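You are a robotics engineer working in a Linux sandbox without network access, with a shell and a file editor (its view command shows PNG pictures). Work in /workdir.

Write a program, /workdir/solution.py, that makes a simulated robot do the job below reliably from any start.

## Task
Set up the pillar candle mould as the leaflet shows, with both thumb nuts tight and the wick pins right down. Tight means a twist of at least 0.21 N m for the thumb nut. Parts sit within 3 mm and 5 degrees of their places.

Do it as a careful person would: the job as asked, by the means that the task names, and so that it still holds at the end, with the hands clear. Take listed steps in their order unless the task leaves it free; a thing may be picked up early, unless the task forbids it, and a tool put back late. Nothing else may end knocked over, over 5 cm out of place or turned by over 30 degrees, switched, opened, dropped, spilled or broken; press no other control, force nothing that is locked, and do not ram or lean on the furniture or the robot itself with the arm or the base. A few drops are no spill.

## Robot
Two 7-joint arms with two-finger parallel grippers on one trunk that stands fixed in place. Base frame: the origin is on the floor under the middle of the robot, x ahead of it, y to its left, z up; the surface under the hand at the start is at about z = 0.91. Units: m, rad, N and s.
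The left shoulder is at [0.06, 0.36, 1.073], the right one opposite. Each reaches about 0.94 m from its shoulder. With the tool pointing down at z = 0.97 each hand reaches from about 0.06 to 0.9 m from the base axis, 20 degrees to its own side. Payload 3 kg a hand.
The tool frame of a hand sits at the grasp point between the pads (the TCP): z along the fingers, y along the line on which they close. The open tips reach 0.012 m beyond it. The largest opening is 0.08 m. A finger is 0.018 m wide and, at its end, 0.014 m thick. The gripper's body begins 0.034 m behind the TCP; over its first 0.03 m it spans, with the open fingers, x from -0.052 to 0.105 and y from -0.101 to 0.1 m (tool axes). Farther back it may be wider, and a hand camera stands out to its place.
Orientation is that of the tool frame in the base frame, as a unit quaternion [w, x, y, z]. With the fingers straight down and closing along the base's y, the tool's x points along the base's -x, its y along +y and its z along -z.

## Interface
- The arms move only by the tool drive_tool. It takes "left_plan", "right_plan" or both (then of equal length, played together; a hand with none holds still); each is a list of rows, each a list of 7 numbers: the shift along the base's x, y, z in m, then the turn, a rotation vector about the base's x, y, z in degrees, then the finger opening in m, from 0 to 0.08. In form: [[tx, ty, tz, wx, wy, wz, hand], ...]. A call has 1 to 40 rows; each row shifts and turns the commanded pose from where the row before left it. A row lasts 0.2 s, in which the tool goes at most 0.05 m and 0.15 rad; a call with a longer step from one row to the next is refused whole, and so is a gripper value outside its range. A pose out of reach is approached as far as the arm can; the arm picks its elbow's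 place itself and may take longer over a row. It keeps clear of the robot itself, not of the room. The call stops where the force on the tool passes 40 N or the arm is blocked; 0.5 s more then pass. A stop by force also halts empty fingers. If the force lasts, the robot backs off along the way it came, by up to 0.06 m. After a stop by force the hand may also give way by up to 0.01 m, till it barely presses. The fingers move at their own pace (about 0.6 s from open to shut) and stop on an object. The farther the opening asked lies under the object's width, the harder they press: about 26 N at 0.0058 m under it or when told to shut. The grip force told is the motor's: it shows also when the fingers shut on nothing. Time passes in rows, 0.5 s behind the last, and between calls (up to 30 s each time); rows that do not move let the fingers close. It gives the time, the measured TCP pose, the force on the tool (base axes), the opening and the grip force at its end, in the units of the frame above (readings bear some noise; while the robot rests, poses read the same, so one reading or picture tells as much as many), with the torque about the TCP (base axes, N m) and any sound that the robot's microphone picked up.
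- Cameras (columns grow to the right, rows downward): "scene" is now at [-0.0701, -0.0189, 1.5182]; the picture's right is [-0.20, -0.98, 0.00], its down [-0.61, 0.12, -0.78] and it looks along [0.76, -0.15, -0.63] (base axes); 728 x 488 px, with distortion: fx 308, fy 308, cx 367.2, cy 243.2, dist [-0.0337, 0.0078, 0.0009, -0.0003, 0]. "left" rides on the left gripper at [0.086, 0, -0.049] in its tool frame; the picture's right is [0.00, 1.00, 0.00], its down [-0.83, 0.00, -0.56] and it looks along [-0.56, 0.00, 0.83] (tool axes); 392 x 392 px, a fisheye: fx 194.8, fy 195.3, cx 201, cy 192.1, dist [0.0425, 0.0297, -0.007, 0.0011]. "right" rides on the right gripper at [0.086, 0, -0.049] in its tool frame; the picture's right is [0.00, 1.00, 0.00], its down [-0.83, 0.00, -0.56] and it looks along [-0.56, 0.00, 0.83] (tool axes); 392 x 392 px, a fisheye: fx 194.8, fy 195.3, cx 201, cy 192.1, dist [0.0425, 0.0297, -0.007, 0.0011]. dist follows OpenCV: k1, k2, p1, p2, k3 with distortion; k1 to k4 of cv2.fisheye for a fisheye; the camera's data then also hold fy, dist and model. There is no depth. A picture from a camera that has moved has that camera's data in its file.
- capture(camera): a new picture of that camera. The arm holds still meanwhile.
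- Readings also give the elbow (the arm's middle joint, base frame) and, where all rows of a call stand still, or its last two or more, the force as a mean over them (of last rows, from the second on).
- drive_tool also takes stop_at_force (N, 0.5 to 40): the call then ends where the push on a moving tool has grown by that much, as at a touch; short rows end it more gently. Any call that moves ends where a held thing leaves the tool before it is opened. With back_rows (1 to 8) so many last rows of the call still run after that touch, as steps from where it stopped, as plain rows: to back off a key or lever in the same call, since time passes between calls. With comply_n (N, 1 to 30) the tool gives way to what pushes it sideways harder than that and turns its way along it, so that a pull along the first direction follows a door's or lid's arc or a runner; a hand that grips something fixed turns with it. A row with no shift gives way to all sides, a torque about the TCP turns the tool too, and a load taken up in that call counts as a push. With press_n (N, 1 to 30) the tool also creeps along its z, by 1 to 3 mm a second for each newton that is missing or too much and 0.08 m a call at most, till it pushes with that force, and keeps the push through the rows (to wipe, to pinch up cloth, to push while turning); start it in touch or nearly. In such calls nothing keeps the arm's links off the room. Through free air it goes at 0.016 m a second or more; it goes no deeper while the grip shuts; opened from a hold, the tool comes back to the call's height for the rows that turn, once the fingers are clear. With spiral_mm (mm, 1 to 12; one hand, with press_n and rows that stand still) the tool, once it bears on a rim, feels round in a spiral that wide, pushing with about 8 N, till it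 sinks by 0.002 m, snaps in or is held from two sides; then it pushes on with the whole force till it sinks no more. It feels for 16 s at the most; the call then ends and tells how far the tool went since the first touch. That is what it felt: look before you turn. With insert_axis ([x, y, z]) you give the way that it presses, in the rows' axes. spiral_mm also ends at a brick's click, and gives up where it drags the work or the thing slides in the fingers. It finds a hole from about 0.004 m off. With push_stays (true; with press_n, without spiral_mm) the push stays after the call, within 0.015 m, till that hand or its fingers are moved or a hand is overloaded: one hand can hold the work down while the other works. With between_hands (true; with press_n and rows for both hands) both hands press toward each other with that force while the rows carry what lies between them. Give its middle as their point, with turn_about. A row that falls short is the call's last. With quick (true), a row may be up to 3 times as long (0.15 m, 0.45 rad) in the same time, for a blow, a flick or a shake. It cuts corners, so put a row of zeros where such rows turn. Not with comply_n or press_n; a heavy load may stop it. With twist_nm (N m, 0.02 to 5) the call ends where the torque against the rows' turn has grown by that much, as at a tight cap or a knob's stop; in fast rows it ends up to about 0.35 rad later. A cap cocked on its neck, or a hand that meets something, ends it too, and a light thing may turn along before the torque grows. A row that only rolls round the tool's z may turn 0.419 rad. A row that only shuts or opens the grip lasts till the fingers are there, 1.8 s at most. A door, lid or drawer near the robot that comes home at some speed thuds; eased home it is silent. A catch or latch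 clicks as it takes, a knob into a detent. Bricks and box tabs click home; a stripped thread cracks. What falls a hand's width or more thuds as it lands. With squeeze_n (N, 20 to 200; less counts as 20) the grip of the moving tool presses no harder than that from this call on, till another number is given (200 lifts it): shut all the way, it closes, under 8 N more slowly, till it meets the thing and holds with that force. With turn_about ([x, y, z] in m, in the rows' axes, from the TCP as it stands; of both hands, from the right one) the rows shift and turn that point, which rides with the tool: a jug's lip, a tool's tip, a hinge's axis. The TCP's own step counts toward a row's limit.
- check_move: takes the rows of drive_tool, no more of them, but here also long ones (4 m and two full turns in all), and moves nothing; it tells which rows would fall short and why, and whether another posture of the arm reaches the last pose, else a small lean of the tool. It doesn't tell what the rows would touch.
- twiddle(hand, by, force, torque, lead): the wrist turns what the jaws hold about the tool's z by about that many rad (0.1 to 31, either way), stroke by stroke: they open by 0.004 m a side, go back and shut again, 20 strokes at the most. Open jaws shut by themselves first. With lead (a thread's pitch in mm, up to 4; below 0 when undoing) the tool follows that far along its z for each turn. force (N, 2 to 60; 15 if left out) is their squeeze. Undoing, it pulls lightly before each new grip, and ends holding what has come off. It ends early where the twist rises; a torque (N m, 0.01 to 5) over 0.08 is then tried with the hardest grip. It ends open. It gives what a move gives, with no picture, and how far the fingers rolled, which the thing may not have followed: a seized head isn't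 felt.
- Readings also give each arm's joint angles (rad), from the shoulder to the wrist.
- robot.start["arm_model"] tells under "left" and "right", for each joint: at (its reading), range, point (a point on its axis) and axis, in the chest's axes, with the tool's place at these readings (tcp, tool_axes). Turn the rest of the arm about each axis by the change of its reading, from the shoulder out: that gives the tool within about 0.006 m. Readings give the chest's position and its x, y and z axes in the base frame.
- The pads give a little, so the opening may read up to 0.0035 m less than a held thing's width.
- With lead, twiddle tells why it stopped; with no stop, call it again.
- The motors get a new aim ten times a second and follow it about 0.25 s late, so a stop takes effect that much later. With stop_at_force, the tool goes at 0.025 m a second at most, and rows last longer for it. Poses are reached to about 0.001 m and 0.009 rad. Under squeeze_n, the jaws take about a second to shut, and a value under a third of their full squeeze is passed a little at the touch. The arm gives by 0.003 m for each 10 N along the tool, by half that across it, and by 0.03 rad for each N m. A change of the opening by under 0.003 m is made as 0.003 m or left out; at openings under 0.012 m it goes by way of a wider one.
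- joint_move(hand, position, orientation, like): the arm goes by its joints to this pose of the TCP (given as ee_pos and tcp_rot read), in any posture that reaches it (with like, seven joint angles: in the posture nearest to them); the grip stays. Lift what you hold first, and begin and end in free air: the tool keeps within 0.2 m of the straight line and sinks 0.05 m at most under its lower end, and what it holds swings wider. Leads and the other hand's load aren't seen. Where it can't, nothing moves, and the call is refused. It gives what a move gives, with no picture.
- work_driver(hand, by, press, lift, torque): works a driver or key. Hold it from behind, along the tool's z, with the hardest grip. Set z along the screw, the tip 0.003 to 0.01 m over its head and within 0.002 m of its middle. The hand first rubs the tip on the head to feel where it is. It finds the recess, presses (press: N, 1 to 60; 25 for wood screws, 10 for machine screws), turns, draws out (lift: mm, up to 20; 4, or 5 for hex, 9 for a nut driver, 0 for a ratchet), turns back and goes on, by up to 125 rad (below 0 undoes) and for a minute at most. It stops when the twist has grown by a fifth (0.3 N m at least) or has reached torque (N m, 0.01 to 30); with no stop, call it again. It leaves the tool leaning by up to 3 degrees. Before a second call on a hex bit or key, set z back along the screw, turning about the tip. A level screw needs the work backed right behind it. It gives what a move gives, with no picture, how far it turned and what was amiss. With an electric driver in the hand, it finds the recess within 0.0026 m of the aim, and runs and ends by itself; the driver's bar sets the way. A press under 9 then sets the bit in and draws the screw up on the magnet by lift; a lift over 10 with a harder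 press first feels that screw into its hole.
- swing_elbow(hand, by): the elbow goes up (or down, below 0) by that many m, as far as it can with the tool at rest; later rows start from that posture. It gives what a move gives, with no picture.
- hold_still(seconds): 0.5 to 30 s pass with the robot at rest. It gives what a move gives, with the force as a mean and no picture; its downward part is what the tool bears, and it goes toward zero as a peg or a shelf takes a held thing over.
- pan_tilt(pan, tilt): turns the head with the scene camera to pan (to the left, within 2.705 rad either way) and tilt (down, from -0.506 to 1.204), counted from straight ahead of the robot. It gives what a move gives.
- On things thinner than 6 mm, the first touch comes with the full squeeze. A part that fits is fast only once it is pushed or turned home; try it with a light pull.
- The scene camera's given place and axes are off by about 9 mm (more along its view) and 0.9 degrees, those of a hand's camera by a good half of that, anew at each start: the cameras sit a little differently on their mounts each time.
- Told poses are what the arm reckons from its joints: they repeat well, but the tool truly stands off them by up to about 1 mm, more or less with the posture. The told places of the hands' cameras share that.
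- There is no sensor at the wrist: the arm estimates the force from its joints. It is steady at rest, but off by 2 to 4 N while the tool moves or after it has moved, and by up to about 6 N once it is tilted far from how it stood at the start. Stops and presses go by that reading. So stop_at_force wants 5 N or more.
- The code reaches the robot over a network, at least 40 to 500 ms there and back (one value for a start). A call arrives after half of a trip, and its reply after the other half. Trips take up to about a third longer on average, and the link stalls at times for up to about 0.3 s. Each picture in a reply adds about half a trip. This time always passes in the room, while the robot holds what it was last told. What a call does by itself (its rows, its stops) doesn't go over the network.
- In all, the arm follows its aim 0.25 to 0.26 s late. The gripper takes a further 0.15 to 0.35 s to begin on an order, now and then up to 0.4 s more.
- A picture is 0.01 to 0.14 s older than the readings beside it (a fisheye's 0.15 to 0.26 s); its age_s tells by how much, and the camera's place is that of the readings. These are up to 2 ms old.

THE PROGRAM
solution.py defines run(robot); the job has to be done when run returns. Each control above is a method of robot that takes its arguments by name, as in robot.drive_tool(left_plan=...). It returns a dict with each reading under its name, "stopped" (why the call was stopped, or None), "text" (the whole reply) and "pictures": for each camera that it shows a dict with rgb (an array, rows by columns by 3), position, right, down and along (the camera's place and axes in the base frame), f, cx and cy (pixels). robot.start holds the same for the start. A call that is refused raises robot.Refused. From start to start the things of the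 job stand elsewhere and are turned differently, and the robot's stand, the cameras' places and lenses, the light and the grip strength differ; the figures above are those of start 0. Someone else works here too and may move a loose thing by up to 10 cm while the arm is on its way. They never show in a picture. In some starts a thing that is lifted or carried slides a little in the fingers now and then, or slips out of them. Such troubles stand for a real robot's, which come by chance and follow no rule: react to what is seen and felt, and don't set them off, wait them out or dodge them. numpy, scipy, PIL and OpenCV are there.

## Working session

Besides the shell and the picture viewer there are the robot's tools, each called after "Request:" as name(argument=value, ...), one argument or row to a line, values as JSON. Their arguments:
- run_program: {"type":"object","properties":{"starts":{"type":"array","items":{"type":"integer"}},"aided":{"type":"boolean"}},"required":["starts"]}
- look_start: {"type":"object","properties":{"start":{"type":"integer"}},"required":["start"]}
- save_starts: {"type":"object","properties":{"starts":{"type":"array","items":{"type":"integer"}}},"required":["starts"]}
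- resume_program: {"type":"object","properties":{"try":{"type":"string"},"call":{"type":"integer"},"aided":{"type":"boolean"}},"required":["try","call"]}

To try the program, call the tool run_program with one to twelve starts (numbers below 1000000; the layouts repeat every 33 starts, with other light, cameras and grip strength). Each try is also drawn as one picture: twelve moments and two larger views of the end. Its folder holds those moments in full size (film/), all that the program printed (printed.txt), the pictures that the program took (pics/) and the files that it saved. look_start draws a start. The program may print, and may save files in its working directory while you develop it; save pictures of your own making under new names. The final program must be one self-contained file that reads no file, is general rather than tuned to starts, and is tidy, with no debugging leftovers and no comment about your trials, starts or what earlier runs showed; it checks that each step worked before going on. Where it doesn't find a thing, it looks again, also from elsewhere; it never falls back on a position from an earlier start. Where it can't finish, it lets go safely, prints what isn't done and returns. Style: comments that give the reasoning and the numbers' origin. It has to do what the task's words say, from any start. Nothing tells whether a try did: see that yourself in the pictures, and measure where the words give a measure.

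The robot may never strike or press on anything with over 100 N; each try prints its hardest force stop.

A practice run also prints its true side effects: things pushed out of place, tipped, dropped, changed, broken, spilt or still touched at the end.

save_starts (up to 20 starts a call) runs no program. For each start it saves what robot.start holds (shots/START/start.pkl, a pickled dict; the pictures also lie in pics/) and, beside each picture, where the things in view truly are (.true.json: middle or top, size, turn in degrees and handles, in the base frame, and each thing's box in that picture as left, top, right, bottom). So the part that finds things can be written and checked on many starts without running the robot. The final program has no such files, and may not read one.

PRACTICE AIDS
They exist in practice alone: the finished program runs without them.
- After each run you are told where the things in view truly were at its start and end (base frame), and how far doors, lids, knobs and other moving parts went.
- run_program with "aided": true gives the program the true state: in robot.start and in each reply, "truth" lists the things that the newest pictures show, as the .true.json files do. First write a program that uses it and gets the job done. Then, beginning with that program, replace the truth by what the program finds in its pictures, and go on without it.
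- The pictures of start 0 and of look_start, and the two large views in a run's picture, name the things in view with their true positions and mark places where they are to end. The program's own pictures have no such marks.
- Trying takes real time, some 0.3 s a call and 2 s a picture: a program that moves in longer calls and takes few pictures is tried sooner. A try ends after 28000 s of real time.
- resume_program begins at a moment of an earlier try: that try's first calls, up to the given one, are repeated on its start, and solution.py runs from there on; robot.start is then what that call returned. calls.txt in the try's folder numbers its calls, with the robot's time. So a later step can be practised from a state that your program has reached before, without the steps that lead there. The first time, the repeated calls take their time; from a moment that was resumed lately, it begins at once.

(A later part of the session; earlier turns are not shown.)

View /workdir/runs/033_start213/film.png

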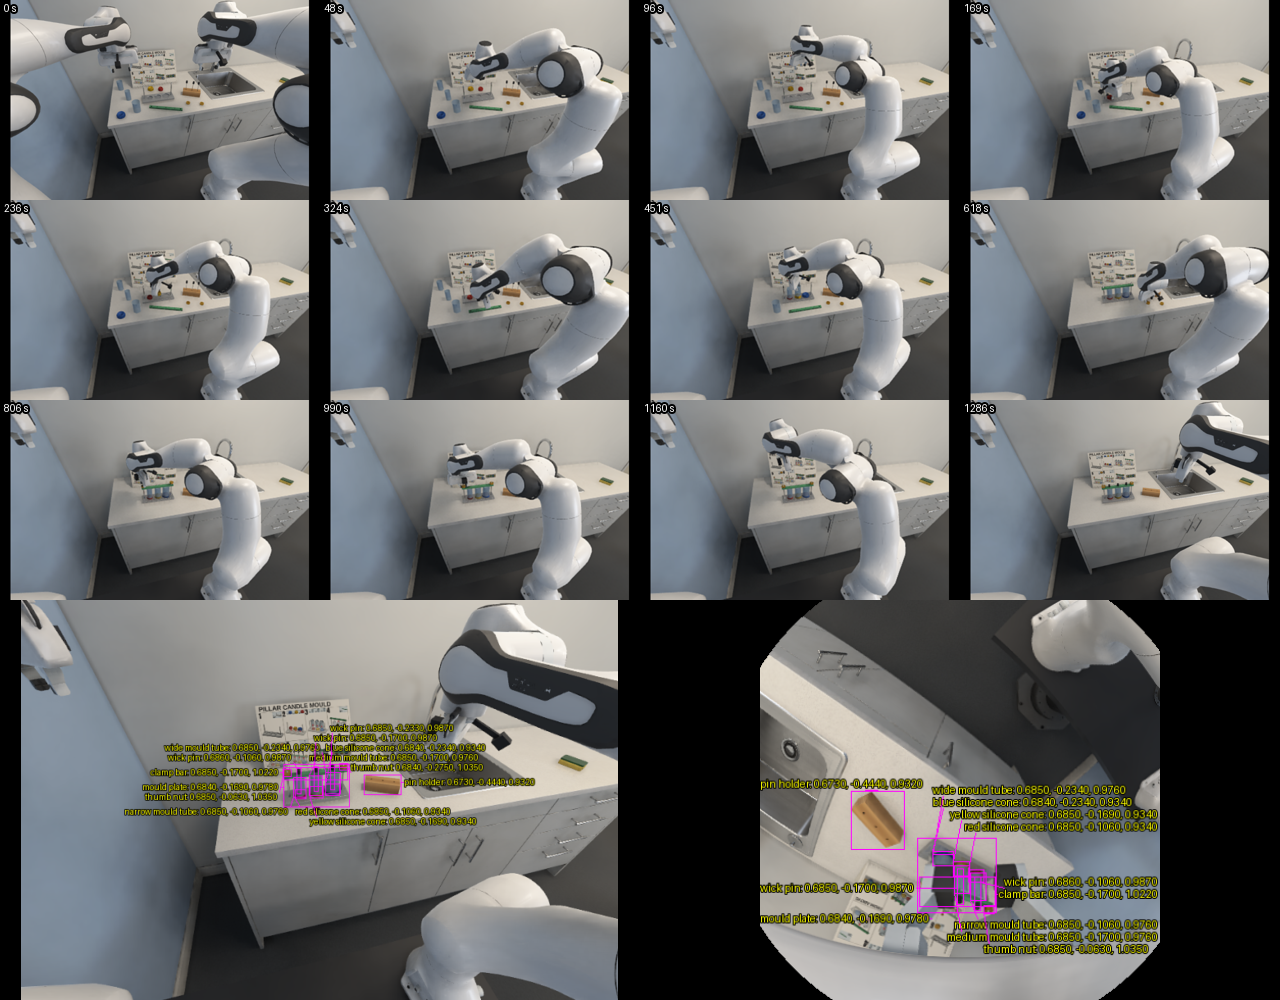

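```bash
cd /workdir && cp -r src bak/src_033 && cat src/20_vision.py
```

```text
# ---------------------------------------------------------------------------------------------
# Seeing
# ---------------------------------------------------------------------------------------------
CAMERA_PLACE = np.array([0.086, 0, -0.049])                    # in the tool frame, as described
CAMERA_AXES = np.array([[0, 1, 0], [-0.8272, 0, -0.5619], [-0.5619, 0, 0.8272]]).T
WORKTOP = (0.40, 1.06, -0.72, 0.30)                            # x and y range that the arms can work in
CELL = 0.002                                                   # of the maps on which parts are sought

# The parts' colours against the worktop's, as the hand cameras show them.
PAINT = {"red": (0.64, 0.26, 0.24), "yellow": (0.72, 0.60, 0.24), "blue": (0.25, 0.36, 0.61),
         "nut": (0.73, 0.59, 0.28), "bar": (0.49, 0.78, 0.59), "holder": (0.76, 0.62, 0.48)}
# Edges are sought in the mix of red, green and blue in which a part's own colour cancels, so that
# its shading makes none.  The clear tubes only tint what is behind them.  The pins' heads are
# dark, which against the green bar shows in the green alone.
EDGE_MIX = {name: 1.2 * unit(np.multiply(rgb, sum(rgb) / np.dot(rgb, rgb)) - 1) for name, rgb in PAINT.items()}
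EDGE_MIX.update(tube=np.array([-1, 0, 1]), pin=np.array([0, -0.6, 0]))


class View:
    """A hand camera's picture with its pose.  mount (shift, turn) corrects the camera's seat."""

    def __init__(self, picture, tcp, opening, mount):
        self.focal = np.array([picture["f"], picture["fy"]])
        self.centre = np.array([picture["cx"], picture["cy"]])
        self.dist, self.mount = np.array(picture["dist"]), mount
        u, _, vt = np.linalg.svd(np.array([picture["right"], picture["down"], picture["along"]]).T)
        self.told_axes = u @ vt                    # told with one decimal more than the tool's turn
        self.tcp, self.tool = np.array(tcp), self.told_axes @ CAMERA_AXES.T
        self.clear = self.mask(picture["rgb"].shape[:2], opening)
        rgb = picture["rgb"].astype(np.float32) + 4          # the offset calms the hue of dark pixels
        self.rgb = cv2.GaussianBlur(rgb / self.white(rgb), (0, 0), 0.6)
        self.maps = {}

    @property
    def eye(self):
        return self.tcp + self.tool @ CAMERA_PLACE + self.told_axes @ self.mount[:3]

    @property
    def axes(self):
        return self.told_axes @ Rotation.from_rotvec(self.mount[3:]).as_matrix()

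    def project(self, points):
        """OpenCV's fisheye model."""
        q = (np.asarray(points) - self.eye) @ self.axes
        off = np.hypot(q[..., 0], q[..., 1]) + 1e-12
        angle = np.arctan2(off, q[..., 2])
        bent = angle * np.polyval([*self.dist[::-1], 1], np.minimum(angle, 1.5) ** 2)
        return (q[..., :2] * (bent / off)[..., None] * self.focal + self.centre).astype(np.float32)

    def mask(self, shape, opening):
        """1 where the picture shows the room: inside the lens's circle and off the hand itself."""
        clear = np.zeros(shape, np.uint8)
        cv2.circle(clear, tuple(int(c) for c in self.centre), int(1.08 * self.focal[0]), 1, -1)
        strips = [(-0.024, 0.024, y, y + 0.02, -0.06, -0.034) for y in np.arange(-0.11, 0.1, 0.02)]
        for box in strips + finger_boxes(opening):
            corners = np.stack(np.meshgrid(box[0:2], box[2:4], box[4:6]), -1).reshape(-1, 3)
            hull = cv2.convexHull(self.project(self.tcp + corners @ self.tool.T).round().astype(np.int32))
            cv2.fillConvexPoly(clear, hull, 0)
            if box in strips:
                left, top, width, height = cv2.boundingRect(hull)
                clear[max(top + height // 2, 0):, max(left, 0):max(left + width, 0)] = 0
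        return cv2.erode(clear, np.ones((7, 7), np.uint8), borderValue=0).astype(np.float32)

    def white(self, rgb):
        """The worktop's colour, which fills most of what lies below the hand."""
        grid = np.stack(np.meshgrid(np.arange(0.52, 0.84, 0.008), np.arange(-0.54, 0.15, 0.008), TABLE), -1)[:, :, 0]
        pixels = self.project(grid)
        weight = sample(self.clear, pixels) / np.linalg.norm(grid - self.eye, axis=-1) ** 2
        colours, weight = sample(rgb, pixels)[weight > 0], weight[weight > 0]
        if len(colours) < 50:
            return np.percentile(rgb[self.clear > 0], 60, axis=0).astype(np.float32)
        pale = colours.min(1) > 0.7 * colours.max(1)
        order = np.argsort(colours.sum(1))
        rank = np.cumsum((weight * (pale + 1e-3))[order])
        return np.median(colours[order][(rank > 0.4 * rank[-1]) & (rank < 0.8 * rank[-1]) & (pale[order] | (pale.sum() < 20))], 0)

    def likeness(self, colour):
        """For each pixel, 0 to 1: how well its hue, taken against the worktop's, suits a kind of part."""
        if colour not in self.maps:
            log = np.log(cv2.GaussianBlur(self.rgb, (0, 0), 0.7))
            red, blue, light = log[..., 0] - log[..., 1], log[..., 2] - log[..., 1], log.mean(2)
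            warm = ramp(red, -0.02, 0.06) * ramp(red, 0.55, 0.4)
            self.maps = {
                "red": ramp(red, 0.45, 0.7),
                "yellow": warm * ramp(blue, -0.55, -0.85),
                "blue": ramp(blue, 0.33, 0.48),
                "nut": warm * ramp(blue, -0.22, -0.5),
                "holder": ramp(red, 0.1, 0.17) * ramp(red, 0.45, 0.35) * ramp(blue, -0.18, -0.28) * ramp(blue, -0.65, -0.5),
                "bar": ramp(red, -0.2, -0.35) * ramp(blue, -0.03, -0.13),
                "tube": ramp(blue - red, 0.06, 0.3) * ramp(blue, 0.45, 0.3) * ramp(blue, -0.05, 0.03),
                "pin": ramp(light, -0.6, -0.95) * ramp(abs(red) + abs(blue), 0.45, 0.25)}
        return self.maps[colour]


def sample(image, pixels, how=cv2.INTER_LINEAR):
    """The image's values at an (n, m, 2) array of pixel places; 0 outside."""
    return cv2.remap(image, pixels.astype(np.float32), None, how)


def match_edges(view, things, scene, reach):
    """Seek the things' outlines in a picture, up to reach pixels to either side of where they should be.

    Gives for each outline point in sight: whose it is, the point, the pixels that it moves per
    metre, how many pixels away the edge lies, and whether there is an edge at all.
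    """
    eye, parts = view.eye, []
    for index, thing in enumerate(things):
        away = np.linalg.norm(thing.middle - eye)
        if away < 0.55:                            # beyond that a pixel spans 3 mm
            outline = thing.outline(eye, 3 * away / view.focal[0])
            parts.append((np.full(len(outline[0]), index), *outline))
    if not sum(len(part[0]) for part in parts):
        return None
    owner, points, tangents, normals, plain = (np.concatenate(part) for part in zip(*parts))
    pixels = view.project(points)
    seen = sample(view.clear, pixels[None])[0] > 0.99
    for other in scene:
        foreign = seen & (owner != (things.index(other) if other in things else -1))
        if foreign.any():
            seen[foreign] = other.entry(eye, points[foreign], -0.0005) > 0.999
    if not seen.any():
        return None
    owner, points, tangents, normals, plain, pixels = (a[seen] for a in (owner, points, tangents, normals, plain, pixels))
    along = unit(view.project(points + 0.0005 * tangents) - pixels)
    across = (view.project(points + 0.0005 * normals) - pixels) / 0.0005
    across -= along * (across * along).sum(1, keepdims=True)
    scale = np.linalg.norm(across, axis=1)
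    steps = np.arange(-reach - 1.5, reach + 1.6, 0.5)
    line = pixels[:, None] + steps[None, :, None] * unit(across)[:, None]
    profile = sum(sample(view.rgb, line + k * along[:, None], cv2.INTER_CUBIC) for k in (-1, 0, 1)) / 3
    drop, steps = profile[:, :-4] - profile[:, 4:], steps[2:-2]
    strength = np.linalg.norm(drop, axis=2) / 2    # bare metal may be lighter or darker than the worktop
    for index, thing in enumerate(things):
        own = (owner == index) & ~plain
        if own.any() and thing.colour in EDGE_MIX:
            strength[own] = drop[own] @ EDGE_MIX[thing.colour]
        if own.any() and thing.colour in PAINT:    # the part's colour has to lie inside the edge
            strength[own] *= cv2.blur(sample(view.likeness(thing.colour), line[own, :-4]), (5, 1)) > 0.15
    strength *= sample(view.clear, line[:, 2:-2]) > 0.99
    best = (strength * np.exp(-0.5 * (steps / (1.3 * reach)) ** 2)).argmax(1)
    found = (best > 0) & (best < len(steps) - 1)
    rows, best = np.arange(len(best)), np.clip(best, 1, len(steps) - 2)
    before, peak, after = (strength[rows, best + k] for k in (-1, 0, 1))
    offset = steps[best] + np.clip(0.25 * (before - after) / (before - 2 * peak + after - 1e-9), -0.5, 0.5)
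    offset += 0.25 * ~plain                        # the light worktop bleeds a quarter pixel over a part
    found &= peak > np.array([0.025 if thing.kind in ("tube", "plate") else 0.05 for thing in things])[owner]
    return owner, points, normals * scale[:, None], offset, found


SLIDE = np.eye(6)[[0, 1]]                          # motions (shift, turn) of a round part on the worktop
SLIDE_AND_TURN = np.eye(6)[[0, 1, 5]]              # and of a long one
LIFT, ANY_MOTION = np.eye(6)[[2]], np.eye(6)


def fit(views, groups, scene, reaches=(6, 4, 2.5, 2), mounts=()):
    """Move groups of things, and the cameras' seats, until the outlines lie on the pictures' edges.

    groups holds (things, motions): the things of a group move as one, by the given motions about
    the first one's middle.  Robust least squares, with the search narrowing from round to round.
    """
    things = [thing for members, _ in groups for thing in members]
    group_of = np.array([g for g, (members, _) in enumerate(groups) for _ in members])
    first = np.cumsum([0] + [len(motions) for _, motions in groups] + [6] * len(mounts))
    # A pixel of doubt per edge point weighs against 2 cm or 0.2 rad of doubt about a motion.
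    damping = np.concatenate([abs(motions) @ np.repeat([50.0, 5.0], 3) for _, motions in groups]
                             + [np.repeat([100.0, 50.0], 3)] * len(mounts)) ** 2
    for reach in reaches:
        jacobians, offsets, seen, hits = [], [], np.zeros(len(things)), np.zeros(len(things))
        for view in views:
            match = match_edges(view, things, scene, reach)
            if match is None:
                continue
            owner, points, gain, offset, found = match
            seen += np.bincount(owner, minlength=len(things))
            near = abs(offset) < np.maximum(1.2, 0.0009 * np.linalg.norm(gain, axis=1))    # close up, the chamfers show
            hits += np.bincount(owner[found & near], minlength=len(things))
            jacobian = np.zeros((len(owner), first[-1]))
            for g, (members, motions) in enumerate(groups):
                own = group_of[owner] == g
                lever = np.cross(points[own] - members[0].middle, gain[own])
                jacobian[own, first[g]:first[g + 1]] = np.hstack([gain[own], lever]) @ motions.T
            for m, mount in enumerate(mounts, len(groups)):
                if mount is view.mount:
                    lever = np.cross(points - view.eye, gain)
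                    jacobian[:, first[m]:first[m + 1]] = -np.hstack([gain @ view.told_axes, lever @ view.told_axes])
            jacobians.append(jacobian[found])
            offsets.append(offset[found])
        for thing, hit, count in zip(things, hits, seen):
            thing.support, thing.sighted = hit / max(count, 15), count         # a few points prove nothing
        if not jacobians:
            return
        jacobian, offset, step = np.vstack(jacobians), np.concatenate(offsets), np.zeros(first[-1])
        for width in np.array([1, 0.5, 0.25, 0.25, 0.25]) * reach:
            weighted = jacobian.T / (1 + ((offset - jacobian @ step) / width) ** 2)
            step = np.linalg.solve(weighted @ jacobian + np.diag(damping), weighted @ offset)
        for g, (members, motions) in enumerate(groups):
            motion, pivot = step[first[g]:first[g + 1]] @ motions, members[0].middle
            rotation = Rotation.from_rotvec(motion[3:]).as_matrix()
            for thing in members:
                thing.p, thing.R = pivot + rotation @ (thing.p - pivot) + motion[:3], rotation @ thing.R
        for m, mount in enumerate(mounts, len(groups)):
            mount += step[first[m]:first[m + 1]]


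class Map:
    """A grid over the worktop, on which pictures are laid out as seen at some height."""

    def __init__(self, bounds=WORKTOP):
        self.xy = np.stack(np.meshgrid(np.arange(*bounds[:2], CELL), np.arange(*bounds[2:], CELL)), -1)
        self.top = np.ones(self.xy.shape[:2], np.uint8)        # 1 on the worktop

    def find_top(self, views):
        """The worktop is the hull of the largest pale patch; the wall beyond it has the tubes' tint."""
        pale = self.mean(views, [view.rgb.min(2) for view in views], 0) > 0.75
        pale = cv2.morphologyEx(pale.astype(np.uint8), cv2.MORPH_OPEN, np.ones((9, 9), np.uint8))
        patches = cv2.findContours(pale, cv2.RETR_EXTERNAL, cv2.CHAIN_APPROX_SIMPLE)[0]
        if patches:
            self.top = cv2.fillConvexPoly(0 * pale, cv2.convexHull(max(patches, key=cv2.contourArea)), 1)

    def lay(self, view, image, height):
        """The image on the level at height, and how much each cell counts: near and unhidden ones most."""
        points = np.dstack([self.xy, np.full(self.xy.shape[:2], TABLE + height)])
        pixels = view.project(points)
        weight = sample(view.clear, pixels) * np.minimum(0.3 / np.linalg.norm(points - view.eye, axis=2), 1) ** 3
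        return sample(image, pixels), weight.astype(np.float32)

    def mean(self, views, images, height):
        layers = [self.lay(view, image, height) for view, image in zip(views, images)]
        return sum(value * weight for value, weight in layers) / (sum(weight for _, weight in layers) + 0.03)

    def colour(self, views, colour, height):
        """The views' mean likeness.  Only what truly is at that height adds up; drawings do not."""
        return self.top * self.mean(views, [view.likeness(colour) for view in views], height)

    def grain(self, views, height):
        """The views' mean edge direction, as cosine and sine of twice its angle, so that light-to-dark
        and dark-to-light agree."""
        total, weights = 0, 0.03
        for view in views:
            grey, weight = self.lay(view, np.log(view.rgb.mean(2)), height)
            dx, dy = (cv2.Sobel(cv2.GaussianBlur(grey, (0, 0), 0.7), cv2.CV_32F, k, 1 - k, scale=1 / 8) for k in (1, 0))
            weight = cv2.erode(weight, np.ones((5, 5), np.uint8))
            total = total + np.dstack([dx * dx - dy * dy, 2 * dx * dy]) * (weight / (dx * dx + dy * dy + 0.02 ** 2))[..., None]
            weights = weights + weight
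        return cv2.GaussianBlur(total / weights[..., None], (0, 0), 0.8)

    def distance(self, thing):
        """Of each cell from a thing's main solid, level with that solid's middle."""
        points = np.dstack([self.xy, np.full(self.xy.shape[:2], thing.middle[2])])
        solid = thing.solids[0]
        q = abs(thing.local(points) - solid.centre)
        if solid.round:
            q[..., 0], q[..., 1] = np.hypot(q[..., 0], q[..., 1]), 0
        return np.linalg.norm(np.maximum(q - solid.half, 0), axis=2)

    def peak(self, score):
        index = np.unravel_index(score.argmax(), score.shape)
        return float(score[index]), np.append(self.xy[index], TABLE)


def stencil(thing, margin):
    """Plus over a thing's footprint, minus over a band round it: a blob of just that size scores 1."""
    solid = thing.solids[0]
    span = np.ceil((np.linalg.norm(solid.half) + 2 * margin) / CELL) * CELL
    distance = Map((-span, span + CELL / 2, -span, span + CELL / 2)).distance(
        thing.moved(thing.p - thing.middle * [1, 1, 0]))
    inside, band = distance == 0, (distance > margin) & (distance < 2 * margin)
    return (inside / inside.sum() - band / band.sum()).astype(np.float32)


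def plate_stencil(yaw):
    """The directions of the plate's top edges and pocket rims, in the form that Map.grain gives."""
    span = int(0.135 / CELL)
    corners = [np.array([0.125 * a, 0.042 * b, 0]) for a, b in ((-1, -1), (1, -1), (1, 1), (-1, 1))]
    curves = [segment(corners[k - 1], corners[k], CELL) for k in range(4)]
    curves += [circle(POCKET_AT[size] * X, POCKET_RADIUS[size] - 0.001, CELL) for size in SIZES]
    points, tangents = (np.vstack(part) @ turn(Z, yaw).T for part in zip(*curves))
    kernel = np.zeros((2 * span + 1, 2 * span + 1, 2), np.float32)
    cells, (tx, ty) = np.round(points / CELL).astype(int) + span, tangents.T[:2]
    np.add.at(kernel, (cells[:, 1], cells[:, 0]), np.stack([ty * ty - tx * tx, -2 * tx * ty], 1) / len(points))
    return kernel


def correlate(image, kernel):
    return cv2.filter2D(image, -1, kernel, borderType=cv2.BORDER_CONSTANT)


def seek(views, thing, grid, known, count=1):
    """The count likeliest places on the grid, off the known things, of a thing at its present
    height and tilt: (score, thing)."""
    if thing.kind == "plate":
        grain = grid.grain(views, PLATE_HEIGHT)
        options = [(turn(Z, yaw), sum(correlate(grain[..., k], plate_stencil(yaw)[..., k]) for k in (0, 1)))
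                   for yaw in range(0, 360, 3)]
    else:
        levels = (-0.036, -0.01, 0.02) if thing.kind == "tube" and not thing.has_heading else (0,)
        likeness = np.mean([grid.colour(views, thing.colour, thing.middle[2] - TABLE + level) for level in levels], 0)
        turns = [turn(Z, yaw) @ thing.R for yaw in range(0, 180 if thing.has_heading else 1, 12 if thing.solids[0].round else 3)]
        options = [(R, correlate(likeness.astype(np.float32), stencil(thing.moved(thing.p, R), 0.008))) for R in turns]
    scores, results = np.array([score for _, score in options]), []
    least = thing.solids[0].half[:2].min()
    free = np.all([grid.distance(other) > 0.6 * least for other in known] + [np.ones(scores.shape[1:], bool)], 0)
    for _ in range(count):
        best = (scores * free).reshape(len(options), -1).max(1).argmax()
        score, place = grid.peak(scores[best] * free)
        results.append((score, thing.centred(np.append(place[:2], thing.middle[2]), options[best][0])))
        free &= grid.distance(results[-1][1]) > least
    return results


def line_strength(view, points, aside):
    """How clearly a thin line, lighter or darker than both its sides, runs through each of an (n, m, 3) array of points."""
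    left, middle, right = (sample(view.rgb, view.project(points + k * aside)) for k in (-1, 0, 1))
    strength = np.linalg.norm(middle - (left + right) / 2, axis=2) - np.linalg.norm(left - right, axis=2) / 2
    return np.clip(strength, 0, 0.12) * (sample(view.clear, view.project(points)) > 0.99)


def turn_to_shaft(views, pin, span):
    """Turn a lying pin about its head, by up to span either way, to where its shaft shows."""
    turns = np.array([turn(Z, yaw) @ pin.R for yaw in np.arange(-span, span, 0.5)])
    points = pin.middle - turns[:, None, :, 2] * np.arange(0.014, PIN_SHAFT + 0.008, 0.002)[:, None]
    aside = 0.0045 * unit(np.cross(Z, turns[:, None, :, 2]))
    strengths = sum(line_strength(view, points, aside) for view in views).mean(1)
    found = pin.centred(pin.middle, turns[strengths.argmax()])
    pin.p, pin.R = found.p, found.R


def find_leaflet(views):
    """The leaflet, as the leaning plane on which the pictures' ink agrees best, or None."""
    def ink(view):
        grey, clear = np.log(view.rgb.min(2)), view.clear
        fine, coarse = (cv2.GaussianBlur(grey * clear, (0, 0), k) / (cv2.GaussianBlur(clear, (0, 0), k) + 1e-3) for k in (3, 9))
        return np.clip(fine - coarse, -0.1, 0.1)

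    def agreement(x, yaw):
        """For each upright strip of the plane, the mean product of the ink in pairs of pictures."""
        sheet = Thing("leaflet", p=(x, np.mean(WORKTOP[2:]), TABLE), R=turn(Z, yaw) @ turn(Y, LEAFLET_LEAN))
        points = sheet.world(np.stack(np.meshgrid(0, across, np.arange(0.01, 0.29, 0.012)), -1)[:, 0])
        values, weights = [], []
        for view, image in zip(views, inks):
            pixels = view.project(points)
            weights.append(sample(view.clear, pixels) * np.minimum(0.35 / np.linalg.norm(points - view.eye, axis=2), 1) ** 2)
            values.append(sample(image, pixels) * weights[-1])
        pairs = [np.sum(a, 0) ** 2 - np.sum(np.square(a), 0) for a in (values, weights)]
        strips = np.convolve((pairs[0] / (pairs[1] + 0.3)).mean(1), np.ones(41) / 41, "same")      # the sheet's width
        return strips.max(), x, yaw, sheet.moved(sheet.world(across[strips.argmax()] * Y))

    inks, across = [ink(view) for view in views], np.arange(-0.45, 0.45, 0.01)
    coarse = [agreement(x, yaw) for x in np.arange(0.70, 1.02, 0.012) for yaw in range(-20, 21, 5)]
    _, x0, yaw0, _ = max(coarse, key=lambda result: result[0])
    score, _, _, sheet = max((agreement(x0 + x, yaw0 + yaw) for x in np.linspace(-0.008, 0.008, 5) for yaw in (-3, -1.5, 0, 1.5, 3)),
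                             key=lambda result: result[0])
    return sheet if score > 2 * np.median([result[0] for result in coarse]) else None
```

Request:
run_program(
  starts=[228,229,230,231,232,233,234,235,236,237,238,239],
)

```text
start 228: the program ran to its end; ended at 1090 s after 591 calls; force stops 0; side effects: none; picture: runs/034_start228/film.png
truly, at the start (base frame, m): mould plate middle [0.667, -0.169, 0.978], turned -89.0 degrees; red silicone cone middle [0.759, -0.003, 0.922], turned 6.0 degrees; narrow mould tube middle [0.648, 0.023, 0.95], turned 20.0 degrees; yellow silicone cone middle [0.788, -0.155, 0.922], turned -71.0 degrees; medium mould tube middle [0.613, 0.096, 0.95], turned 178.0 degrees; blue silicone cone middle [0.534, 0.028, 0.922], turned -107.0 degrees; wide mould tube middle [0.708, 0.131, 0.95], turned 56.0 degrees; clamp bar middle [0.542, -0.197, 0.916], turned 77.0 degrees; wick pin middle [0.762, -0.289, 0.977], turned 20.0 degrees; wick pin middle [0.779, -0.336, 0.977], turned 20.0 degrees; wick pin middle [0.793, -0.376, 0.977], turned 20.0 degrees; thumb nut middle [0.647, -0.411, 0.917], turned 16.0 degrees; thumb nut middle [0.664, -0.495, 0.917], turned -156.0 degrees; pin holder middle [0.778, -0.334, 0.932], turned -70.0 degrees
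truly, at the end (base frame, m): mould plate middle [0.67, -0.172, 0.978], turned -89.0 degrees; red silicone cone middle [0.669, -0.107, 0.934], turned 152.0 degrees; narrow mould tube middle [0.669, -0.107, 0.976], turned -105.0 degrees; yellow silicone cone middle [0.67, -0.171, 0.934], turned -149.0 degrees; medium mould tube middle [0.671, -0.171, 0.976], turned 156.0 degrees; blue silicone cone middle [0.672, -0.235, 0.934], turned -25.0 degrees; wide mould tube middle [0.672, -0.235, 0.976], turned -75.0 degrees; clamp bar middle [0.671, -0.171, 1.022], turned 91.0 degrees; wick pin middle [0.669, -0.107, 0.987], turned 92.0 degrees; wick pin middle [0.671, -0.171, 0.987], turned -89.0 degrees; wick pin middle [0.673, -0.236, 0.987], turned -88.0 degrees; thumb nut middle [0.668, -0.066, 1.035], turned 48.0 degrees; thumb nut middle [0.673, -0.278, 1.035], turned -150.0 degrees
truly, parts that move: sink unit cupboard door turns from 0 (shut) to 94 (open) degrees: 0 at the start, 0 to 0 on the way, 0 at the end
The nuts hold 0.65 and 0.58 N m.
The mould is set up.

start 229: the program ran to its end; ended at 1127 s after 623 calls; force stops 0; side effects: none; picture: runs/034_start229/film.png
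truly, at the start (base frame, m): mould plate middle [0.717, -0.199, 0.978], turned 93.0 degrees; red silicone cone middle [0.608, -0.196, 0.922], turned -67.0 degrees; narrow mould tube middle [0.726, -0.02, 0.95], turned 15.0 degrees; yellow silicone cone middle [0.889, 0.101, 0.922], turned -116.0 degrees; medium mould tube middle [0.572, 0.112, 0.95], turned 18.0 degrees; blue silicone cone middle [0.579, -0.007, 0.922], turned -150.0 degrees; wide mould tube middle [0.721, 0.082, 0.95], turned 59.0 degrees; clamp bar middle [0.533, -0.208, 0.916], turned -91.0 degrees; wick pin middle [0.708, -0.385, 0.977], turned -24.0 degrees; wick pin middle [0.688, -0.431, 0.977], turned -24.0 degrees; wick pin middle [0.671, -0.469, 0.977], turned -24.0 degrees; thumb nut middle [0.603, -0.276, 0.917], turned 113.0 degrees; thumb nut middle [0.588, -0.501, 0.917], turned -42.0 degrees; pin holder middle [0.689, -0.429, 0.932], turned -114.0 degrees
truly, at the end (base frame, m): mould plate middle [0.716, -0.199, 0.978], turned 94.0 degrees; red silicone cone middle [0.719, -0.262, 0.934], turned -67.0 degrees; narrow mould tube middle [0.719, -0.263, 0.976], turned -40.0 degrees; yellow silicone cone middle [0.715, -0.198, 0.934], turned -46.0 degrees; medium mould tube middle [0.715, -0.199, 0.976], turned -10.0 degrees; blue silicone cone middle [0.711, -0.134, 0.934], turned 75.0 degrees; wide mould tube middle [0.712, -0.135, 0.976], turned 163.0 degrees; clamp bar middle [0.715, -0.199, 1.022], turned -86.0 degrees; wick pin middle [0.719, -0.262, 0.987], turned 94.0 degrees; wick pin middle [0.715, -0.198, 0.987], turned 94.0 degrees; wick pin middle [0.711, -0.135, 0.987], turned 93.0 degrees; thumb nut middle [0.722, -0.304, 1.035], turned 114.0 degrees; thumb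 nut middle [0.709, -0.093, 1.035], turned -48.0 degrees
truly, parts that move: sink unit cupboard door turns from 0 (shut) to 94 (open) degrees: 0 at the start, 0 to 0 on the way, 0 at the end
Trying again: the wide tube is not where it was.
The nuts hold 0.52 and 0.49 N m.
The mould is set up.

start 230: the program ran to its end; ended at 996 s after 637 calls; force stops 0; side effects: none; picture: runs/034_start230/film.png
truly, at the start (base frame, m): mould plate middle [0.675, -0.231, 0.978], turned -82.0 degrees; red silicone cone middle [0.786, -0.205, 0.922], turned 145.0 degrees; narrow mould tube middle [0.668, 0.086, 0.95], turned -159.0 degrees; yellow silicone cone middle [0.864, 0.077, 0.922], turned 42.0 degrees; medium mould tube middle [0.768, 0.082, 0.95], turned -25.0 degrees; blue silicone cone middle [0.598, -0.034, 0.922], turned 27.0 degrees; wide mould tube middle [0.774, -0.018, 0.95], turned 160.0 degrees; clamp bar middle [0.545, -0.265, 0.916], turned 76.0 degrees; wick pin middle [0.741, -0.419, 0.977], turned -23.0 degrees; wick pin middle [0.722, -0.464, 0.977], turned -23.0 degrees; wick pin middle [0.706, -0.503, 0.977], turned -23.0 degrees; thumb nut middle [0.534, -0.448, 0.917], turned 25.0 degrees; thumb nut middle [0.595, -0.588, 0.917], turned -110.0 degrees; pin holder middle [0.723, -0.463, 0.932], turned -113.0 degrees
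truly, at the end (base frame, m): mould plate middle [0.675, -0.232, 0.978], turned -82.0 degrees; red silicone cone middle [0.666, -0.168, 0.934], turned -37.0 degrees; narrow mould tube middle [0.666, -0.168, 0.976], turned 36.0 degrees; yellow silicone cone middle [0.676, -0.231, 0.934], turned 128.0 degrees; medium mould tube middle [0.676, -0.232, 0.976], turned -11.0 degrees; blue silicone cone middle [0.685, -0.295, 0.934], turned 33.0 degrees; wide mould tube middle [0.685, -0.295, 0.976], turned 32.0 degrees; clamp bar middle [0.676, -0.231, 1.022], turned 98.0 degrees; wick pin middle [0.667, -0.168, 0.987], turned 98.0 degrees; wick pin middle [0.676, -0.231, 0.987], turned 98.0 degrees; wick pin middle [0.685, -0.295, 0.987], turned 98.0 degrees; thumb nut middle [0.66, -0.127, 1.035], turned 54.0 degrees; thumb nut middle [0.69, -0.336, 1.035], turned -95.0 degrees
truly, parts that move: sink unit cupboard door turns from 0 (shut) to 94 (open) degrees: 0 at the start, 0 to 0 on the way, 0 at the end
The nuts hold 0.47 and 0.33 N m.
The mould is set up.

start 231: the program ran to its end; ended at 956 s after 620 calls; force stops 0; side effects: none; picture: runs/034_start231/film.png
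truly, at the start (base frame, m): mould plate middle [0.707, -0.177, 0.978], turned -96.0 degrees; red silicone cone middle [0.725, 0.17, 0.922], turned 115.0 degrees; narrow mould tube middle [0.634, 0.141, 0.95], turned 48.0 degrees; yellow silicone cone middle [0.754, 0.007, 0.922], turned 139.0 degrees; medium mould tube middle [0.842, 0.121, 0.95], turned 163.0 degrees; blue silicone cone middle [0.509, -0.082, 0.922], turned -25.0 degrees; wide mould tube middle [0.629, 0.037, 0.95], turned 69.0 degrees; clamp bar middle [0.499, -0.267, 0.916], turned -90.0 degrees; wick pin middle [0.715, -0.397, 0.977], turned 14.0 degrees; wick pin middle [0.727, -0.445, 0.977], turned 14.0 degrees; wick pin middle [0.737, -0.486, 0.977], turned 14.0 degrees; thumb nut middle [0.605, -0.255, 0.917], turned 113.0 degrees; thumb nut middle [0.578, -0.441, 0.917], turned 129.0 degrees; pin holder middle [0.726, -0.443, 0.932], turned -76.0 degrees
truly, at the end (base frame, m): mould plate middle [0.707, -0.177, 0.978], turned -97.0 degrees; red silicone cone middle [0.714, -0.113, 0.934], turned -159.0 degrees; narrow mould tube middle [0.714, -0.112, 0.976], turned -152.0 degrees; yellow silicone cone middle [0.707, -0.177, 0.934], turned 70.0 degrees; medium mould tube middle [0.707, -0.177, 0.976], turned -105.0 degrees; blue silicone cone middle [0.699, -0.24, 0.934], turned -52.0 degrees; wide mould tube middle [0.699, -0.24, 0.976], turned 44.0 degrees; clamp bar middle [0.707, -0.176, 1.022], turned -97.0 degrees; wick pin middle [0.715, -0.113, 0.987], turned 84.0 degrees; wick pin middle [0.707, -0.177, 0.987], turned 84.0 degrees; wick pin middle [0.699, -0.24, 0.987], turned 84.0 degrees; thumb nut middle [0.695, -0.282, 1.035], turned 129.0 degrees; thumb nut middle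 [0.719, -0.071, 1.035], turned 147.0 degrees
truly, parts that move: sink unit cupboard door turns from 0 (shut) to 94 (open) degrees: 0 at the start, 0 to 0 on the way, 0 at the end
The nuts hold 0.54 and 0.55 N m.
The mould is set up.

start 232: the program ran to its end; ended at 683 s after 392 calls; force stops 0; side effects: none; picture: runs/034_start232/film.png
truly, at the start (base frame, m): mould plate middle [0.754, -0.173, 0.978], turned 100.0 degrees; red silicone cone middle [0.638, -0.242, 0.922], turned -32.0 degrees; narrow mould tube middle [0.594, -0.034, 0.95], turned 119.0 degrees; yellow silicone cone middle [0.801, 0.036, 0.922], turned 37.0 degrees; medium mould tube middle [0.812, 0.119, 0.95], turned -114.0 degrees; blue silicone cone middle [0.688, 0.069, 0.922], turned 96.0 degrees; wide mould tube middle [0.633, -0.144, 0.95], turned 161.0 degrees; clamp bar middle [0.525, -0.21, 0.916], turned -98.0 degrees; wick pin middle [0.763, -0.364, 0.977], turned 2.0 degrees; wick pin middle [0.765, -0.413, 0.977], turned 2.0 degrees; wick pin middle [0.766, -0.456, 0.977], turned 2.0 degrees; thumb nut middle [0.693, -0.38, 0.917], turned -26.0 degrees; thumb nut middle [0.543, -0.4, 0.917], turned -101.0 degrees; pin holder middle [0.765, -0.412, 0.932], turned -88.0 degrees
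truly, at the end (base frame, m): mould plate middle [0.754, -0.173, 0.978], turned 100.0 degrees; red silicone cone middle [0.764, -0.236, 0.934], turned -26.0 degrees; narrow mould tube middle [0.764, -0.236, 0.976], turned 102.0 degrees; yellow silicone cone middle [0.754, -0.173, 0.934], turned 129.0 degrees; medium mould tube middle [0.754, -0.173, 0.976], turned 123.0 degrees; blue silicone cone middle [0.743, -0.11, 0.934], turned -78.0 degrees; wide mould tube middle [0.743, -0.11, 0.976], turned 72.0 degrees; clamp bar middle [0.819, -0.212, 0.929], turned -97.0 degrees; wick pin middle [0.763, -0.364, 0.977], turned 2.0 degrees; wick pin middle [0.765, -0.413, 0.977], turned 2.0 degrees; wick pin middle [0.766, -0.456, 0.977], turned 2.0 degrees; thumb nut middle [0.693, -0.38, 0.917], turned -26.0 degrees; thumb nut middle [0.833, -0.27, 0.917], turned 32.0 degrees
truly, parts that move: sink unit cupboard door turns from 0 (shut) to 94 (open) degrees: 0 at the start, 0 to 0 on the way, 0 at the end
Trying again: the medium tube is not where it was.
Trying again: the plate is not where it was.
Stopping: I cannot find the plate.
Not done: nut, pin, pin, pin, tightening the nuts

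start 233: the program ran to its end; ended at 1030 s after 641 calls; force stops 0; side effects: none; picture: runs/034_start233/film.png
truly, at the start (base frame, m): mould plate middle [0.646, -0.159, 0.978], turned -73.0 degrees; red silicone cone middle [0.787, -0.258, 0.922], turned 56.0 degrees; narrow mould tube middle [0.767, -0.073, 0.95], turned -150.0 degrees; yellow silicone cone middle [0.83, 0.119, 0.922], turned -94.0 degrees; medium mould tube middle [0.655, 0.137, 0.95], turned 91.0 degrees; blue silicone cone middle [0.519, -0.016, 0.922], turned -9.0 degrees; wide mould tube middle [0.698, 0.028, 0.95], turned -10.0 degrees; clamp bar middle [0.512, -0.446, 0.916], turned 94.0 degrees; wick pin middle [0.678, -0.372, 0.977], turned 7.0 degrees; wick pin middle [0.684, -0.421, 0.977], turned 7.0 degrees; wick pin middle [0.689, -0.463, 0.977], turned 7.0 degrees; thumb nut middle [0.524, -0.288, 0.917], turned 15.0 degrees; thumb nut middle [0.577, -0.354, 0.917], turned -16.0 degrees; pin holder middle [0.684, -0.419, 0.932], turned -83.0 degrees
truly, at the end (base frame, m): mould plate middle [0.646, -0.16, 0.978], turned -73.0 degrees; red silicone cone middle [0.627, -0.099, 0.934], turned -36.0 degrees; narrow mould tube middle [0.627, -0.099, 0.976], turned 53.0 degrees; yellow silicone cone middle [0.646, -0.16, 0.934], turned -10.0 degrees; medium mould tube middle [0.646, -0.16, 0.976], turned -6.0 degrees; blue silicone cone middle [0.665, -0.221, 0.934], turned -25.0 degrees; wide mould tube middle [0.665, -0.221, 0.976], turned -52.0 degrees; clamp bar middle [0.646, -0.159, 1.022], turned 107.0 degrees; wick pin middle [0.646, -0.16, 0.987], turned 106.0 degrees; wick pin middle [0.665, -0.221, 0.987], turned 107.0 degrees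; wick pin middle [0.627, -0.099, 0.987], turned 107.0 degrees; thumb nut middle [0.677, -0.261, 1.035], turned 2.0 degrees; thumb nut middle [0.614, -0.059, 1.035], turned 29.0 degrees; pin holder middle [0.683, -0.417, 0.932], turned -83.0 degrees
truly, parts that move: sink unit cupboard door turns from 0 (shut) to 94 (open) degrees: 0 at the start, 0 to 0 on the way, 0 at the end
The nuts hold 0.34 and 0.29 N m.
The mould is set up.

start 234: the program ran to its end; ended at 1270 s after 693 calls; force stops 0; side effects: none; picture: runs/034_start234/film.png
truly, at the start (base frame, m): mould plate middle [0.649, -0.193, 0.978], turned -91.0 degrees; red silicone cone middle [0.8, 0.037, 0.922], turned -22.0 degrees; narrow mould tube middle [0.875, -0.007, 0.95], turned 170.0 degrees; yellow silicone cone middle [0.558, 0.135, 0.922], turned 21.0 degrees; medium mould tube middle [0.654, -0.02, 0.95], turned -176.0 degrees; blue silicone cone middle [0.549, 0.0, 0.922], turned 153.0 degrees; wide mould tube middle [0.75, -0.194, 0.95], turned -152.0 degrees; clamp bar middle [0.54, -0.202, 0.916], turned 77.0 degrees; wick pin middle [0.727, -0.363, 0.977], turned 17.0 degrees; wick pin middle [0.742, -0.41, 0.977], turned 17.0 degrees; wick pin middle [0.755, -0.451, 0.977], turned 17.0 degrees; thumb nut middle [0.612, -0.399, 0.917], turned 37.0 degrees; thumb nut middle [0.595, -0.52, 0.917], turned -143.0 degrees; pin holder middle [0.742, -0.409, 0.932], turned -73.0 degrees
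truly, at the end (base frame, m): mould plate middle [0.65, -0.195, 0.978], turned -91.0 degrees; red silicone cone middle [0.651, -0.131, 0.934], turned 83.0 degrees; narrow mould tube middle [0.651, -0.13, 0.976], turned 139.0 degrees; yellow silicone cone middle [0.65, -0.195, 0.934], turned -32.0 degrees; medium mould tube middle [0.65, -0.195, 0.976], turned -170.0 degrees; blue silicone cone middle [0.649, -0.258, 0.934], turned 98.0 degrees; wide mould tube middle [0.649, -0.259, 0.976], turned -128.0 degrees; clamp bar middle [0.651, -0.194, 1.022], turned 89.0 degrees; wick pin middle [0.649, -0.259, 0.987], turned 89.0 degrees; wick pin middle [0.652, -0.131, 0.987], turned 90.0 degrees; wick pin middle [0.65, -0.195, 0.987], turned 99.0 degrees; thumb nut middle [0.652, -0.089, 1.035], turned 66.0 degrees; thumb nut middle [0.648, -0.301, 1.035], turned -139.0 degrees
truly, parts that move: sink unit cupboard door turns from 0 (shut) to 94 (open) degrees: 0 at the start, 0 to 0 on the way, 0 at the end
Trying again: the bar is not where it was.
The nuts hold 0.39 and 0.32 N m.
The mould is set up.

start 235: the program ran to its end; ended at 916 s after 617 calls; force stops 0; side effects: none; picture: runs/034_start235/film.png
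truly, at the start (base frame, m): mould plate middle [0.702, -0.189, 0.978], turned 121.0 degrees; red silicone cone middle [0.666, 0.046, 0.922], turned 126.0 degrees; narrow mould tube middle [0.849, 0.094, 0.95], turned 164.0 degrees; yellow silicone cone middle [0.751, 0.056, 0.922], turned 142.0 degrees; medium mould tube middle [0.536, 0.169, 0.95], turned -44.0 degrees; blue silicone cone middle [0.528, 0.004, 0.922], turned 159.0 degrees; wide mould tube middle [0.668, 0.133, 0.95], turned -170.0 degrees; clamp bar middle [0.52, -0.219, 0.916], turned -87.0 degrees; wick pin middle [0.629, -0.361, 0.977], turned 0.0 degrees; wick pin middle [0.629, -0.411, 0.977], turned 0.0 degrees; wick pin middle [0.63, -0.453, 0.977], turned 0.0 degrees; thumb nut middle [0.566, -0.417, 0.917], turned 4.0 degrees; thumb nut middle [0.554, -0.506, 0.917], turned 163.0 degrees; pin holder middle [0.629, -0.409, 0.932], turned -90.0 degrees
truly, at the end (base frame, m): mould plate middle [0.7, -0.191, 0.978], turned 121.0 degrees; red silicone cone middle [0.734, -0.245, 0.934], turned -102.0 degrees; narrow mould tube middle [0.734, -0.245, 0.976], turned -72.0 degrees; yellow silicone cone middle [0.7, -0.191, 0.934], turned 41.0 degrees; medium mould tube middle [0.7, -0.191, 0.976], turned -64.0 degrees; blue silicone cone middle [0.666, -0.136, 0.934], turned 50.0 degrees; wide mould tube middle [0.665, -0.136, 0.976], turned -1.0 degrees; clamp bar middle [0.699, -0.19, 1.022], turned -59.0 degrees; wick pin middle [0.733, -0.246, 0.987], turned 125.0 degrees; wick pin middle [0.666, -0.136, 0.987], turned 121.0 degrees; wick pin middle [0.699, -0.19, 0.987], turned 121.0 degrees; thumb nut middle [0.644, -0.1, 1.035], turned 32.0 degrees; thumb nut middle [0.755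, -0.281, 1.035], turned -142.0 degrees; pin holder middle [0.629, -0.409, 0.932], turned -90.0 degrees
truly, parts that move: sink unit cupboard door turns from 0 (shut) to 94 (open) degrees: 0 at the start, 0 to 0 on the way, 0 at the end
The nuts hold 0.36 and 0.36 N m.
The mould is set up.

start 236: the program ran to its end; ended at 1063 s after 618 calls; force stops 0; side effects: none; picture: runs/034_start236/film.png
truly, at the start (base frame, m): mould plate middle [0.691, -0.153, 0.978], turned 90.0 degrees; red silicone cone middle [0.762, 0.054, 0.922], turned -12.0 degrees; narrow mould tube middle [0.598, 0.104, 0.95], turned -140.0 degrees; yellow silicone cone middle [0.841, 0.078, 0.922], turned 81.0 degrees; medium mould tube middle [0.784, -0.101, 0.95], turned 65.0 degrees; blue silicone cone middle [0.578, 0.012, 0.922], turned 64.0 degrees; wide mould tube middle [0.737, 0.129, 0.95], turned -85.0 degrees; clamp bar middle [0.531, -0.192, 0.916], turned -83.0 degrees; wick pin middle [0.701, -0.391, 0.977], turned -17.0 degrees; wick pin middle [0.687, -0.439, 0.977], turned -17.0 degrees; wick pin middle [0.674, -0.479, 0.977], turned -17.0 degrees; thumb nut middle [0.668, -0.321, 0.917], turned 32.0 degrees; thumb nut middle [0.561, -0.466, 0.917], turned -111.0 degrees; pin holder middle [0.687, -0.437, 0.932], turned -107.0 degrees
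truly, at the end (base frame, m): mould plate middle [0.691, -0.153, 0.978], turned 89.0 degrees; red silicone cone middle [0.69, -0.217, 0.934], turned -130.0 degrees; narrow mould tube middle [0.691, -0.218, 0.976], turned -169.0 degrees; yellow silicone cone middle [0.692, -0.154, 0.934], turned 74.0 degrees; medium mould tube middle [0.692, -0.154, 0.976], turned -5.0 degrees; blue silicone cone middle [0.692, -0.089, 0.934], turned 87.0 degrees; wide mould tube middle [0.693, -0.089, 0.976], turned 14.0 degrees; clamp bar middle [0.691, -0.153, 1.022], turned -91.0 degrees; wick pin middle [0.691, -0.217, 0.987], turned 89.0 degrees; wick pin middle [0.692, -0.153, 0.987], turned 89.0 degrees; wick pin middle [0.692, -0.089, 0.987], turned 97.0 degrees; thumb nut middle [0.693, -0.047, 1.035], turned 23.0 degrees; thumb nut middle [0.69, -0.259, 1.035], turned -90.0 degrees
truly, parts that move: sink unit cupboard door turns from 0 (shut) to 94 (open) degrees: 0 at the start, 0 to 0 on the way, 0 at the end
The nuts hold 0.59 and 0.51 N m.
The mould is set up.

start 237: the program ran to its end; ended at 1969 s after 1041 calls; force stops 0; side effects: none; picture: runs/034_start237/film.png
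truly, at the start (base frame, m): mould plate middle [0.653, -0.189, 0.978], turned -87.0 degrees; red silicone cone middle [0.772, -0.209, 0.922], turned 86.0 degrees; narrow mould tube middle [0.642, 0.07, 0.95], turned 154.0 degrees; yellow silicone cone middle [0.784, 0.097, 0.922], turned 133.0 degrees; medium mould tube middle [0.523, 0.125, 0.95], turned 148.0 degrees; blue silicone cone middle [0.561, 0.039, 0.922], turned -87.0 degrees; wide mould tube middle [0.613, 0.154, 0.95], turned -130.0 degrees; clamp bar middle [0.52, -0.163, 0.916], turned -97.0 degrees; wick pin middle [0.706, -0.374, 0.977], turned -7.0 degrees; wick pin middle [0.7, -0.423, 0.977], turned -7.0 degrees; wick pin middle [0.694, -0.465, 0.977], turned -7.0 degrees; thumb nut middle [0.519, -0.377, 0.917], turned -11.0 degrees; thumb nut middle [0.701, -0.54, 0.917], turned -42.0 degrees; pin holder middle [0.7, -0.421, 0.932], turned -97.0 degrees
truly, at the end (base frame, m): mould plate middle [0.652, -0.189, 0.978], turned -87.0 degrees; red silicone cone middle [0.648, -0.125, 0.934], turned -9.0 degrees; narrow mould tube middle [0.648, -0.125, 0.976], turned -2.0 degrees; yellow silicone cone middle [0.652, -0.188, 0.934], turned 5.0 degrees; medium mould tube middle [0.652, -0.188, 0.976], turned 116.0 degrees; blue silicone cone middle [0.656, -0.253, 0.934], turned 84.0 degrees; wide mould tube middle [0.655, -0.253, 0.976], turned 156.0 degrees; clamp bar middle [0.653, -0.19, 1.022], turned -87.0 degrees; wick pin middle [0.648, -0.126, 0.987], turned 93.0 degrees; wick pin middle [0.657, -0.253, 0.987], turned 94.0 degrees; wick pin middle [0.652, -0.189, 0.987], turned 93.0 degrees; thumb nut middle [0.646, -0.083, 1.035], turned 19.0 degrees; thumb nut middle [0.658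, -0.295, 1.035], turned 23.0 degrees
truly, parts that move: sink unit cupboard door turns from 0 (shut) to 94 (open) degrees: 0 at the start, 0 to 0 on the way, 0 at the end
Trying again: the narrow tube slipped out of the fingers.
Trying again: the nut slipped out of the fingers.
Trying again: the nut slipped out of the fingers.
Trying again: the fingers did not close on the nut.
Trying again: the nut does not sit on its seat.
Trying again: the nut does not sit on its seat.
The nuts hold 0.45 and 0.46 N m.
The mould is set up.

start 238: the program ran to its end; ended at 1227 s after 731 calls; force stops 0; side effects: none; picture: runs/034_start238/film.png
truly, at the start (base frame, m): mould plate middle [0.634, -0.15, 0.978], turned 84.0 degrees; red silicone cone middle [0.766, -0.094, 0.922], turned -138.0 degrees; narrow mould tube middle [0.776, 0.006, 0.95], turned 143.0 degrees; yellow silicone cone middle [0.932, 0.071, 0.922], turned -50.0 degrees; medium mould tube middle [0.669, 0.048, 0.95], turned 70.0 degrees; blue silicone cone middle [0.567, 0.048, 0.922], turned -9.0 degrees; wide mould tube middle [0.703, 0.141, 0.95], turned -176.0 degrees; clamp bar middle [0.514, -0.202, 0.916], turned -90.0 degrees; wick pin middle [0.775, -0.296, 0.977], turned -23.0 degrees; wick pin middle [0.755, -0.342, 0.977], turned -23.0 degrees; wick pin middle [0.738, -0.38, 0.977], turned -23.0 degrees; thumb nut middle [0.603, -0.317, 0.917], turned 141.0 degrees; thumb nut middle [0.654, -0.513, 0.917], turned 147.0 degrees; pin holder middle [0.756, -0.34, 0.932], turned -113.0 degrees
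truly, at the end (base frame, m): mould plate middle [0.634, -0.152, 0.978], turned 80.0 degrees; red silicone cone middle [0.624, -0.215, 0.934], turned 171.0 degrees; narrow mould tube middle [0.624, -0.215, 0.976], turned 1.0 degrees; yellow silicone cone middle [0.635, -0.152, 0.934], turned -171.0 degrees; medium mould tube middle [0.635, -0.152, 0.976], turned 25.0 degrees; blue silicone cone middle [0.645, -0.089, 0.934], turned -160.0 degrees; wide mould tube middle [0.645, -0.089, 0.976], turned 9.0 degrees; clamp bar middle [0.634, -0.152, 1.022], turned -100.0 degrees; wick pin middle [0.646, -0.088, 0.987], turned -100.0 degrees; wick pin middle [0.623, -0.215, 0.987], turned 81.0 degrees; wick pin middle [0.634, -0.152, 0.987], turned 80.0 degrees; thumb nut middle [0.616, -0.257, 1.035], turned -102.0 degrees; thumb nut middle [0.653, -0.048, 1.035], turned 155.0 degrees
truly, parts that move: sink unit cupboard door turns from 0 (shut) to 94 (open) degrees: 0 at the start, 0 to 0 on the way, 0 at the end
The nuts hold 0.59 and 0.45 N m.
The mould is set up.

start 239: the program ran to its end; ended at 1058 s after 625 calls; force stops 0; side effects: none; picture: runs/034_start239/film.png
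truly, at the start (base frame, m): mould plate middle [0.699, -0.174, 0.978], turned 136.0 degrees; red silicone cone middle [0.633, 0.086, 0.922], turned -154.0 degrees; narrow mould tube middle [0.74, 0.0, 0.95], turned 98.0 degrees; yellow silicone cone middle [0.744, 0.115, 0.922], turned 45.0 degrees; medium mould tube middle [0.946, 0.124, 0.95], turned 165.0 degrees; blue silicone cone middle [0.657, -0.01, 0.922], turned -5.0 degrees; wide mould tube middle [0.543, 0.088, 0.95], turned 33.0 degrees; clamp bar middle [0.535, -0.155, 0.916], turned -85.0 degrees; wick pin middle [0.755, -0.36, 0.977], turned -32.0 degrees; wick pin middle [0.729, -0.402, 0.977], turned -31.0 degrees; wick pin middle [0.707, -0.439, 0.977], turned -31.0 degrees; thumb nut middle [0.6, -0.353, 0.917], turned 22.0 degrees; thumb nut middle [0.531, -0.432, 0.917], turned -96.0 degrees
truly, at the end (base frame, m): mould plate middle [0.7, -0.175, 0.978], turned 134.0 degrees; red silicone cone middle [0.744, -0.221, 0.934], turned -97.0 degrees; narrow mould tube middle [0.744, -0.221, 0.976], turned 52.0 degrees; yellow silicone cone middle [0.7, -0.175, 0.934], turned -16.0 degrees; medium mould tube middle [0.7, -0.175, 0.976], turned 43.0 degrees; blue silicone cone middle [0.655, -0.129, 0.934], turned -152.0 degrees; wide mould tube middle [0.656, -0.129, 0.976], turned -63.0 degrees; clamp bar middle [0.7, -0.176, 1.022], turned -46.0 degrees; wick pin middle [0.655, -0.129, 0.987], turned 133.0 degrees; wick pin middle [0.7, -0.176, 0.987], turned 134.0 degrees; wick pin middle [0.745, -0.221, 0.987], turned 134.0 degrees; thumb nut middle [0.773, -0.251, 1.035], turned 44.0 degrees; thumb nut middle [0.626, -0.099, 1.035], turned -71.0 degrees
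truly, parts that move: sink unit cupboard door turns from 0 (shut) to 94 (open) degrees: 0 at the start, 0 to 0 on the way, 0 at the end
The nuts hold 0.48 and 0.39 N m.
The mould is set up.
```

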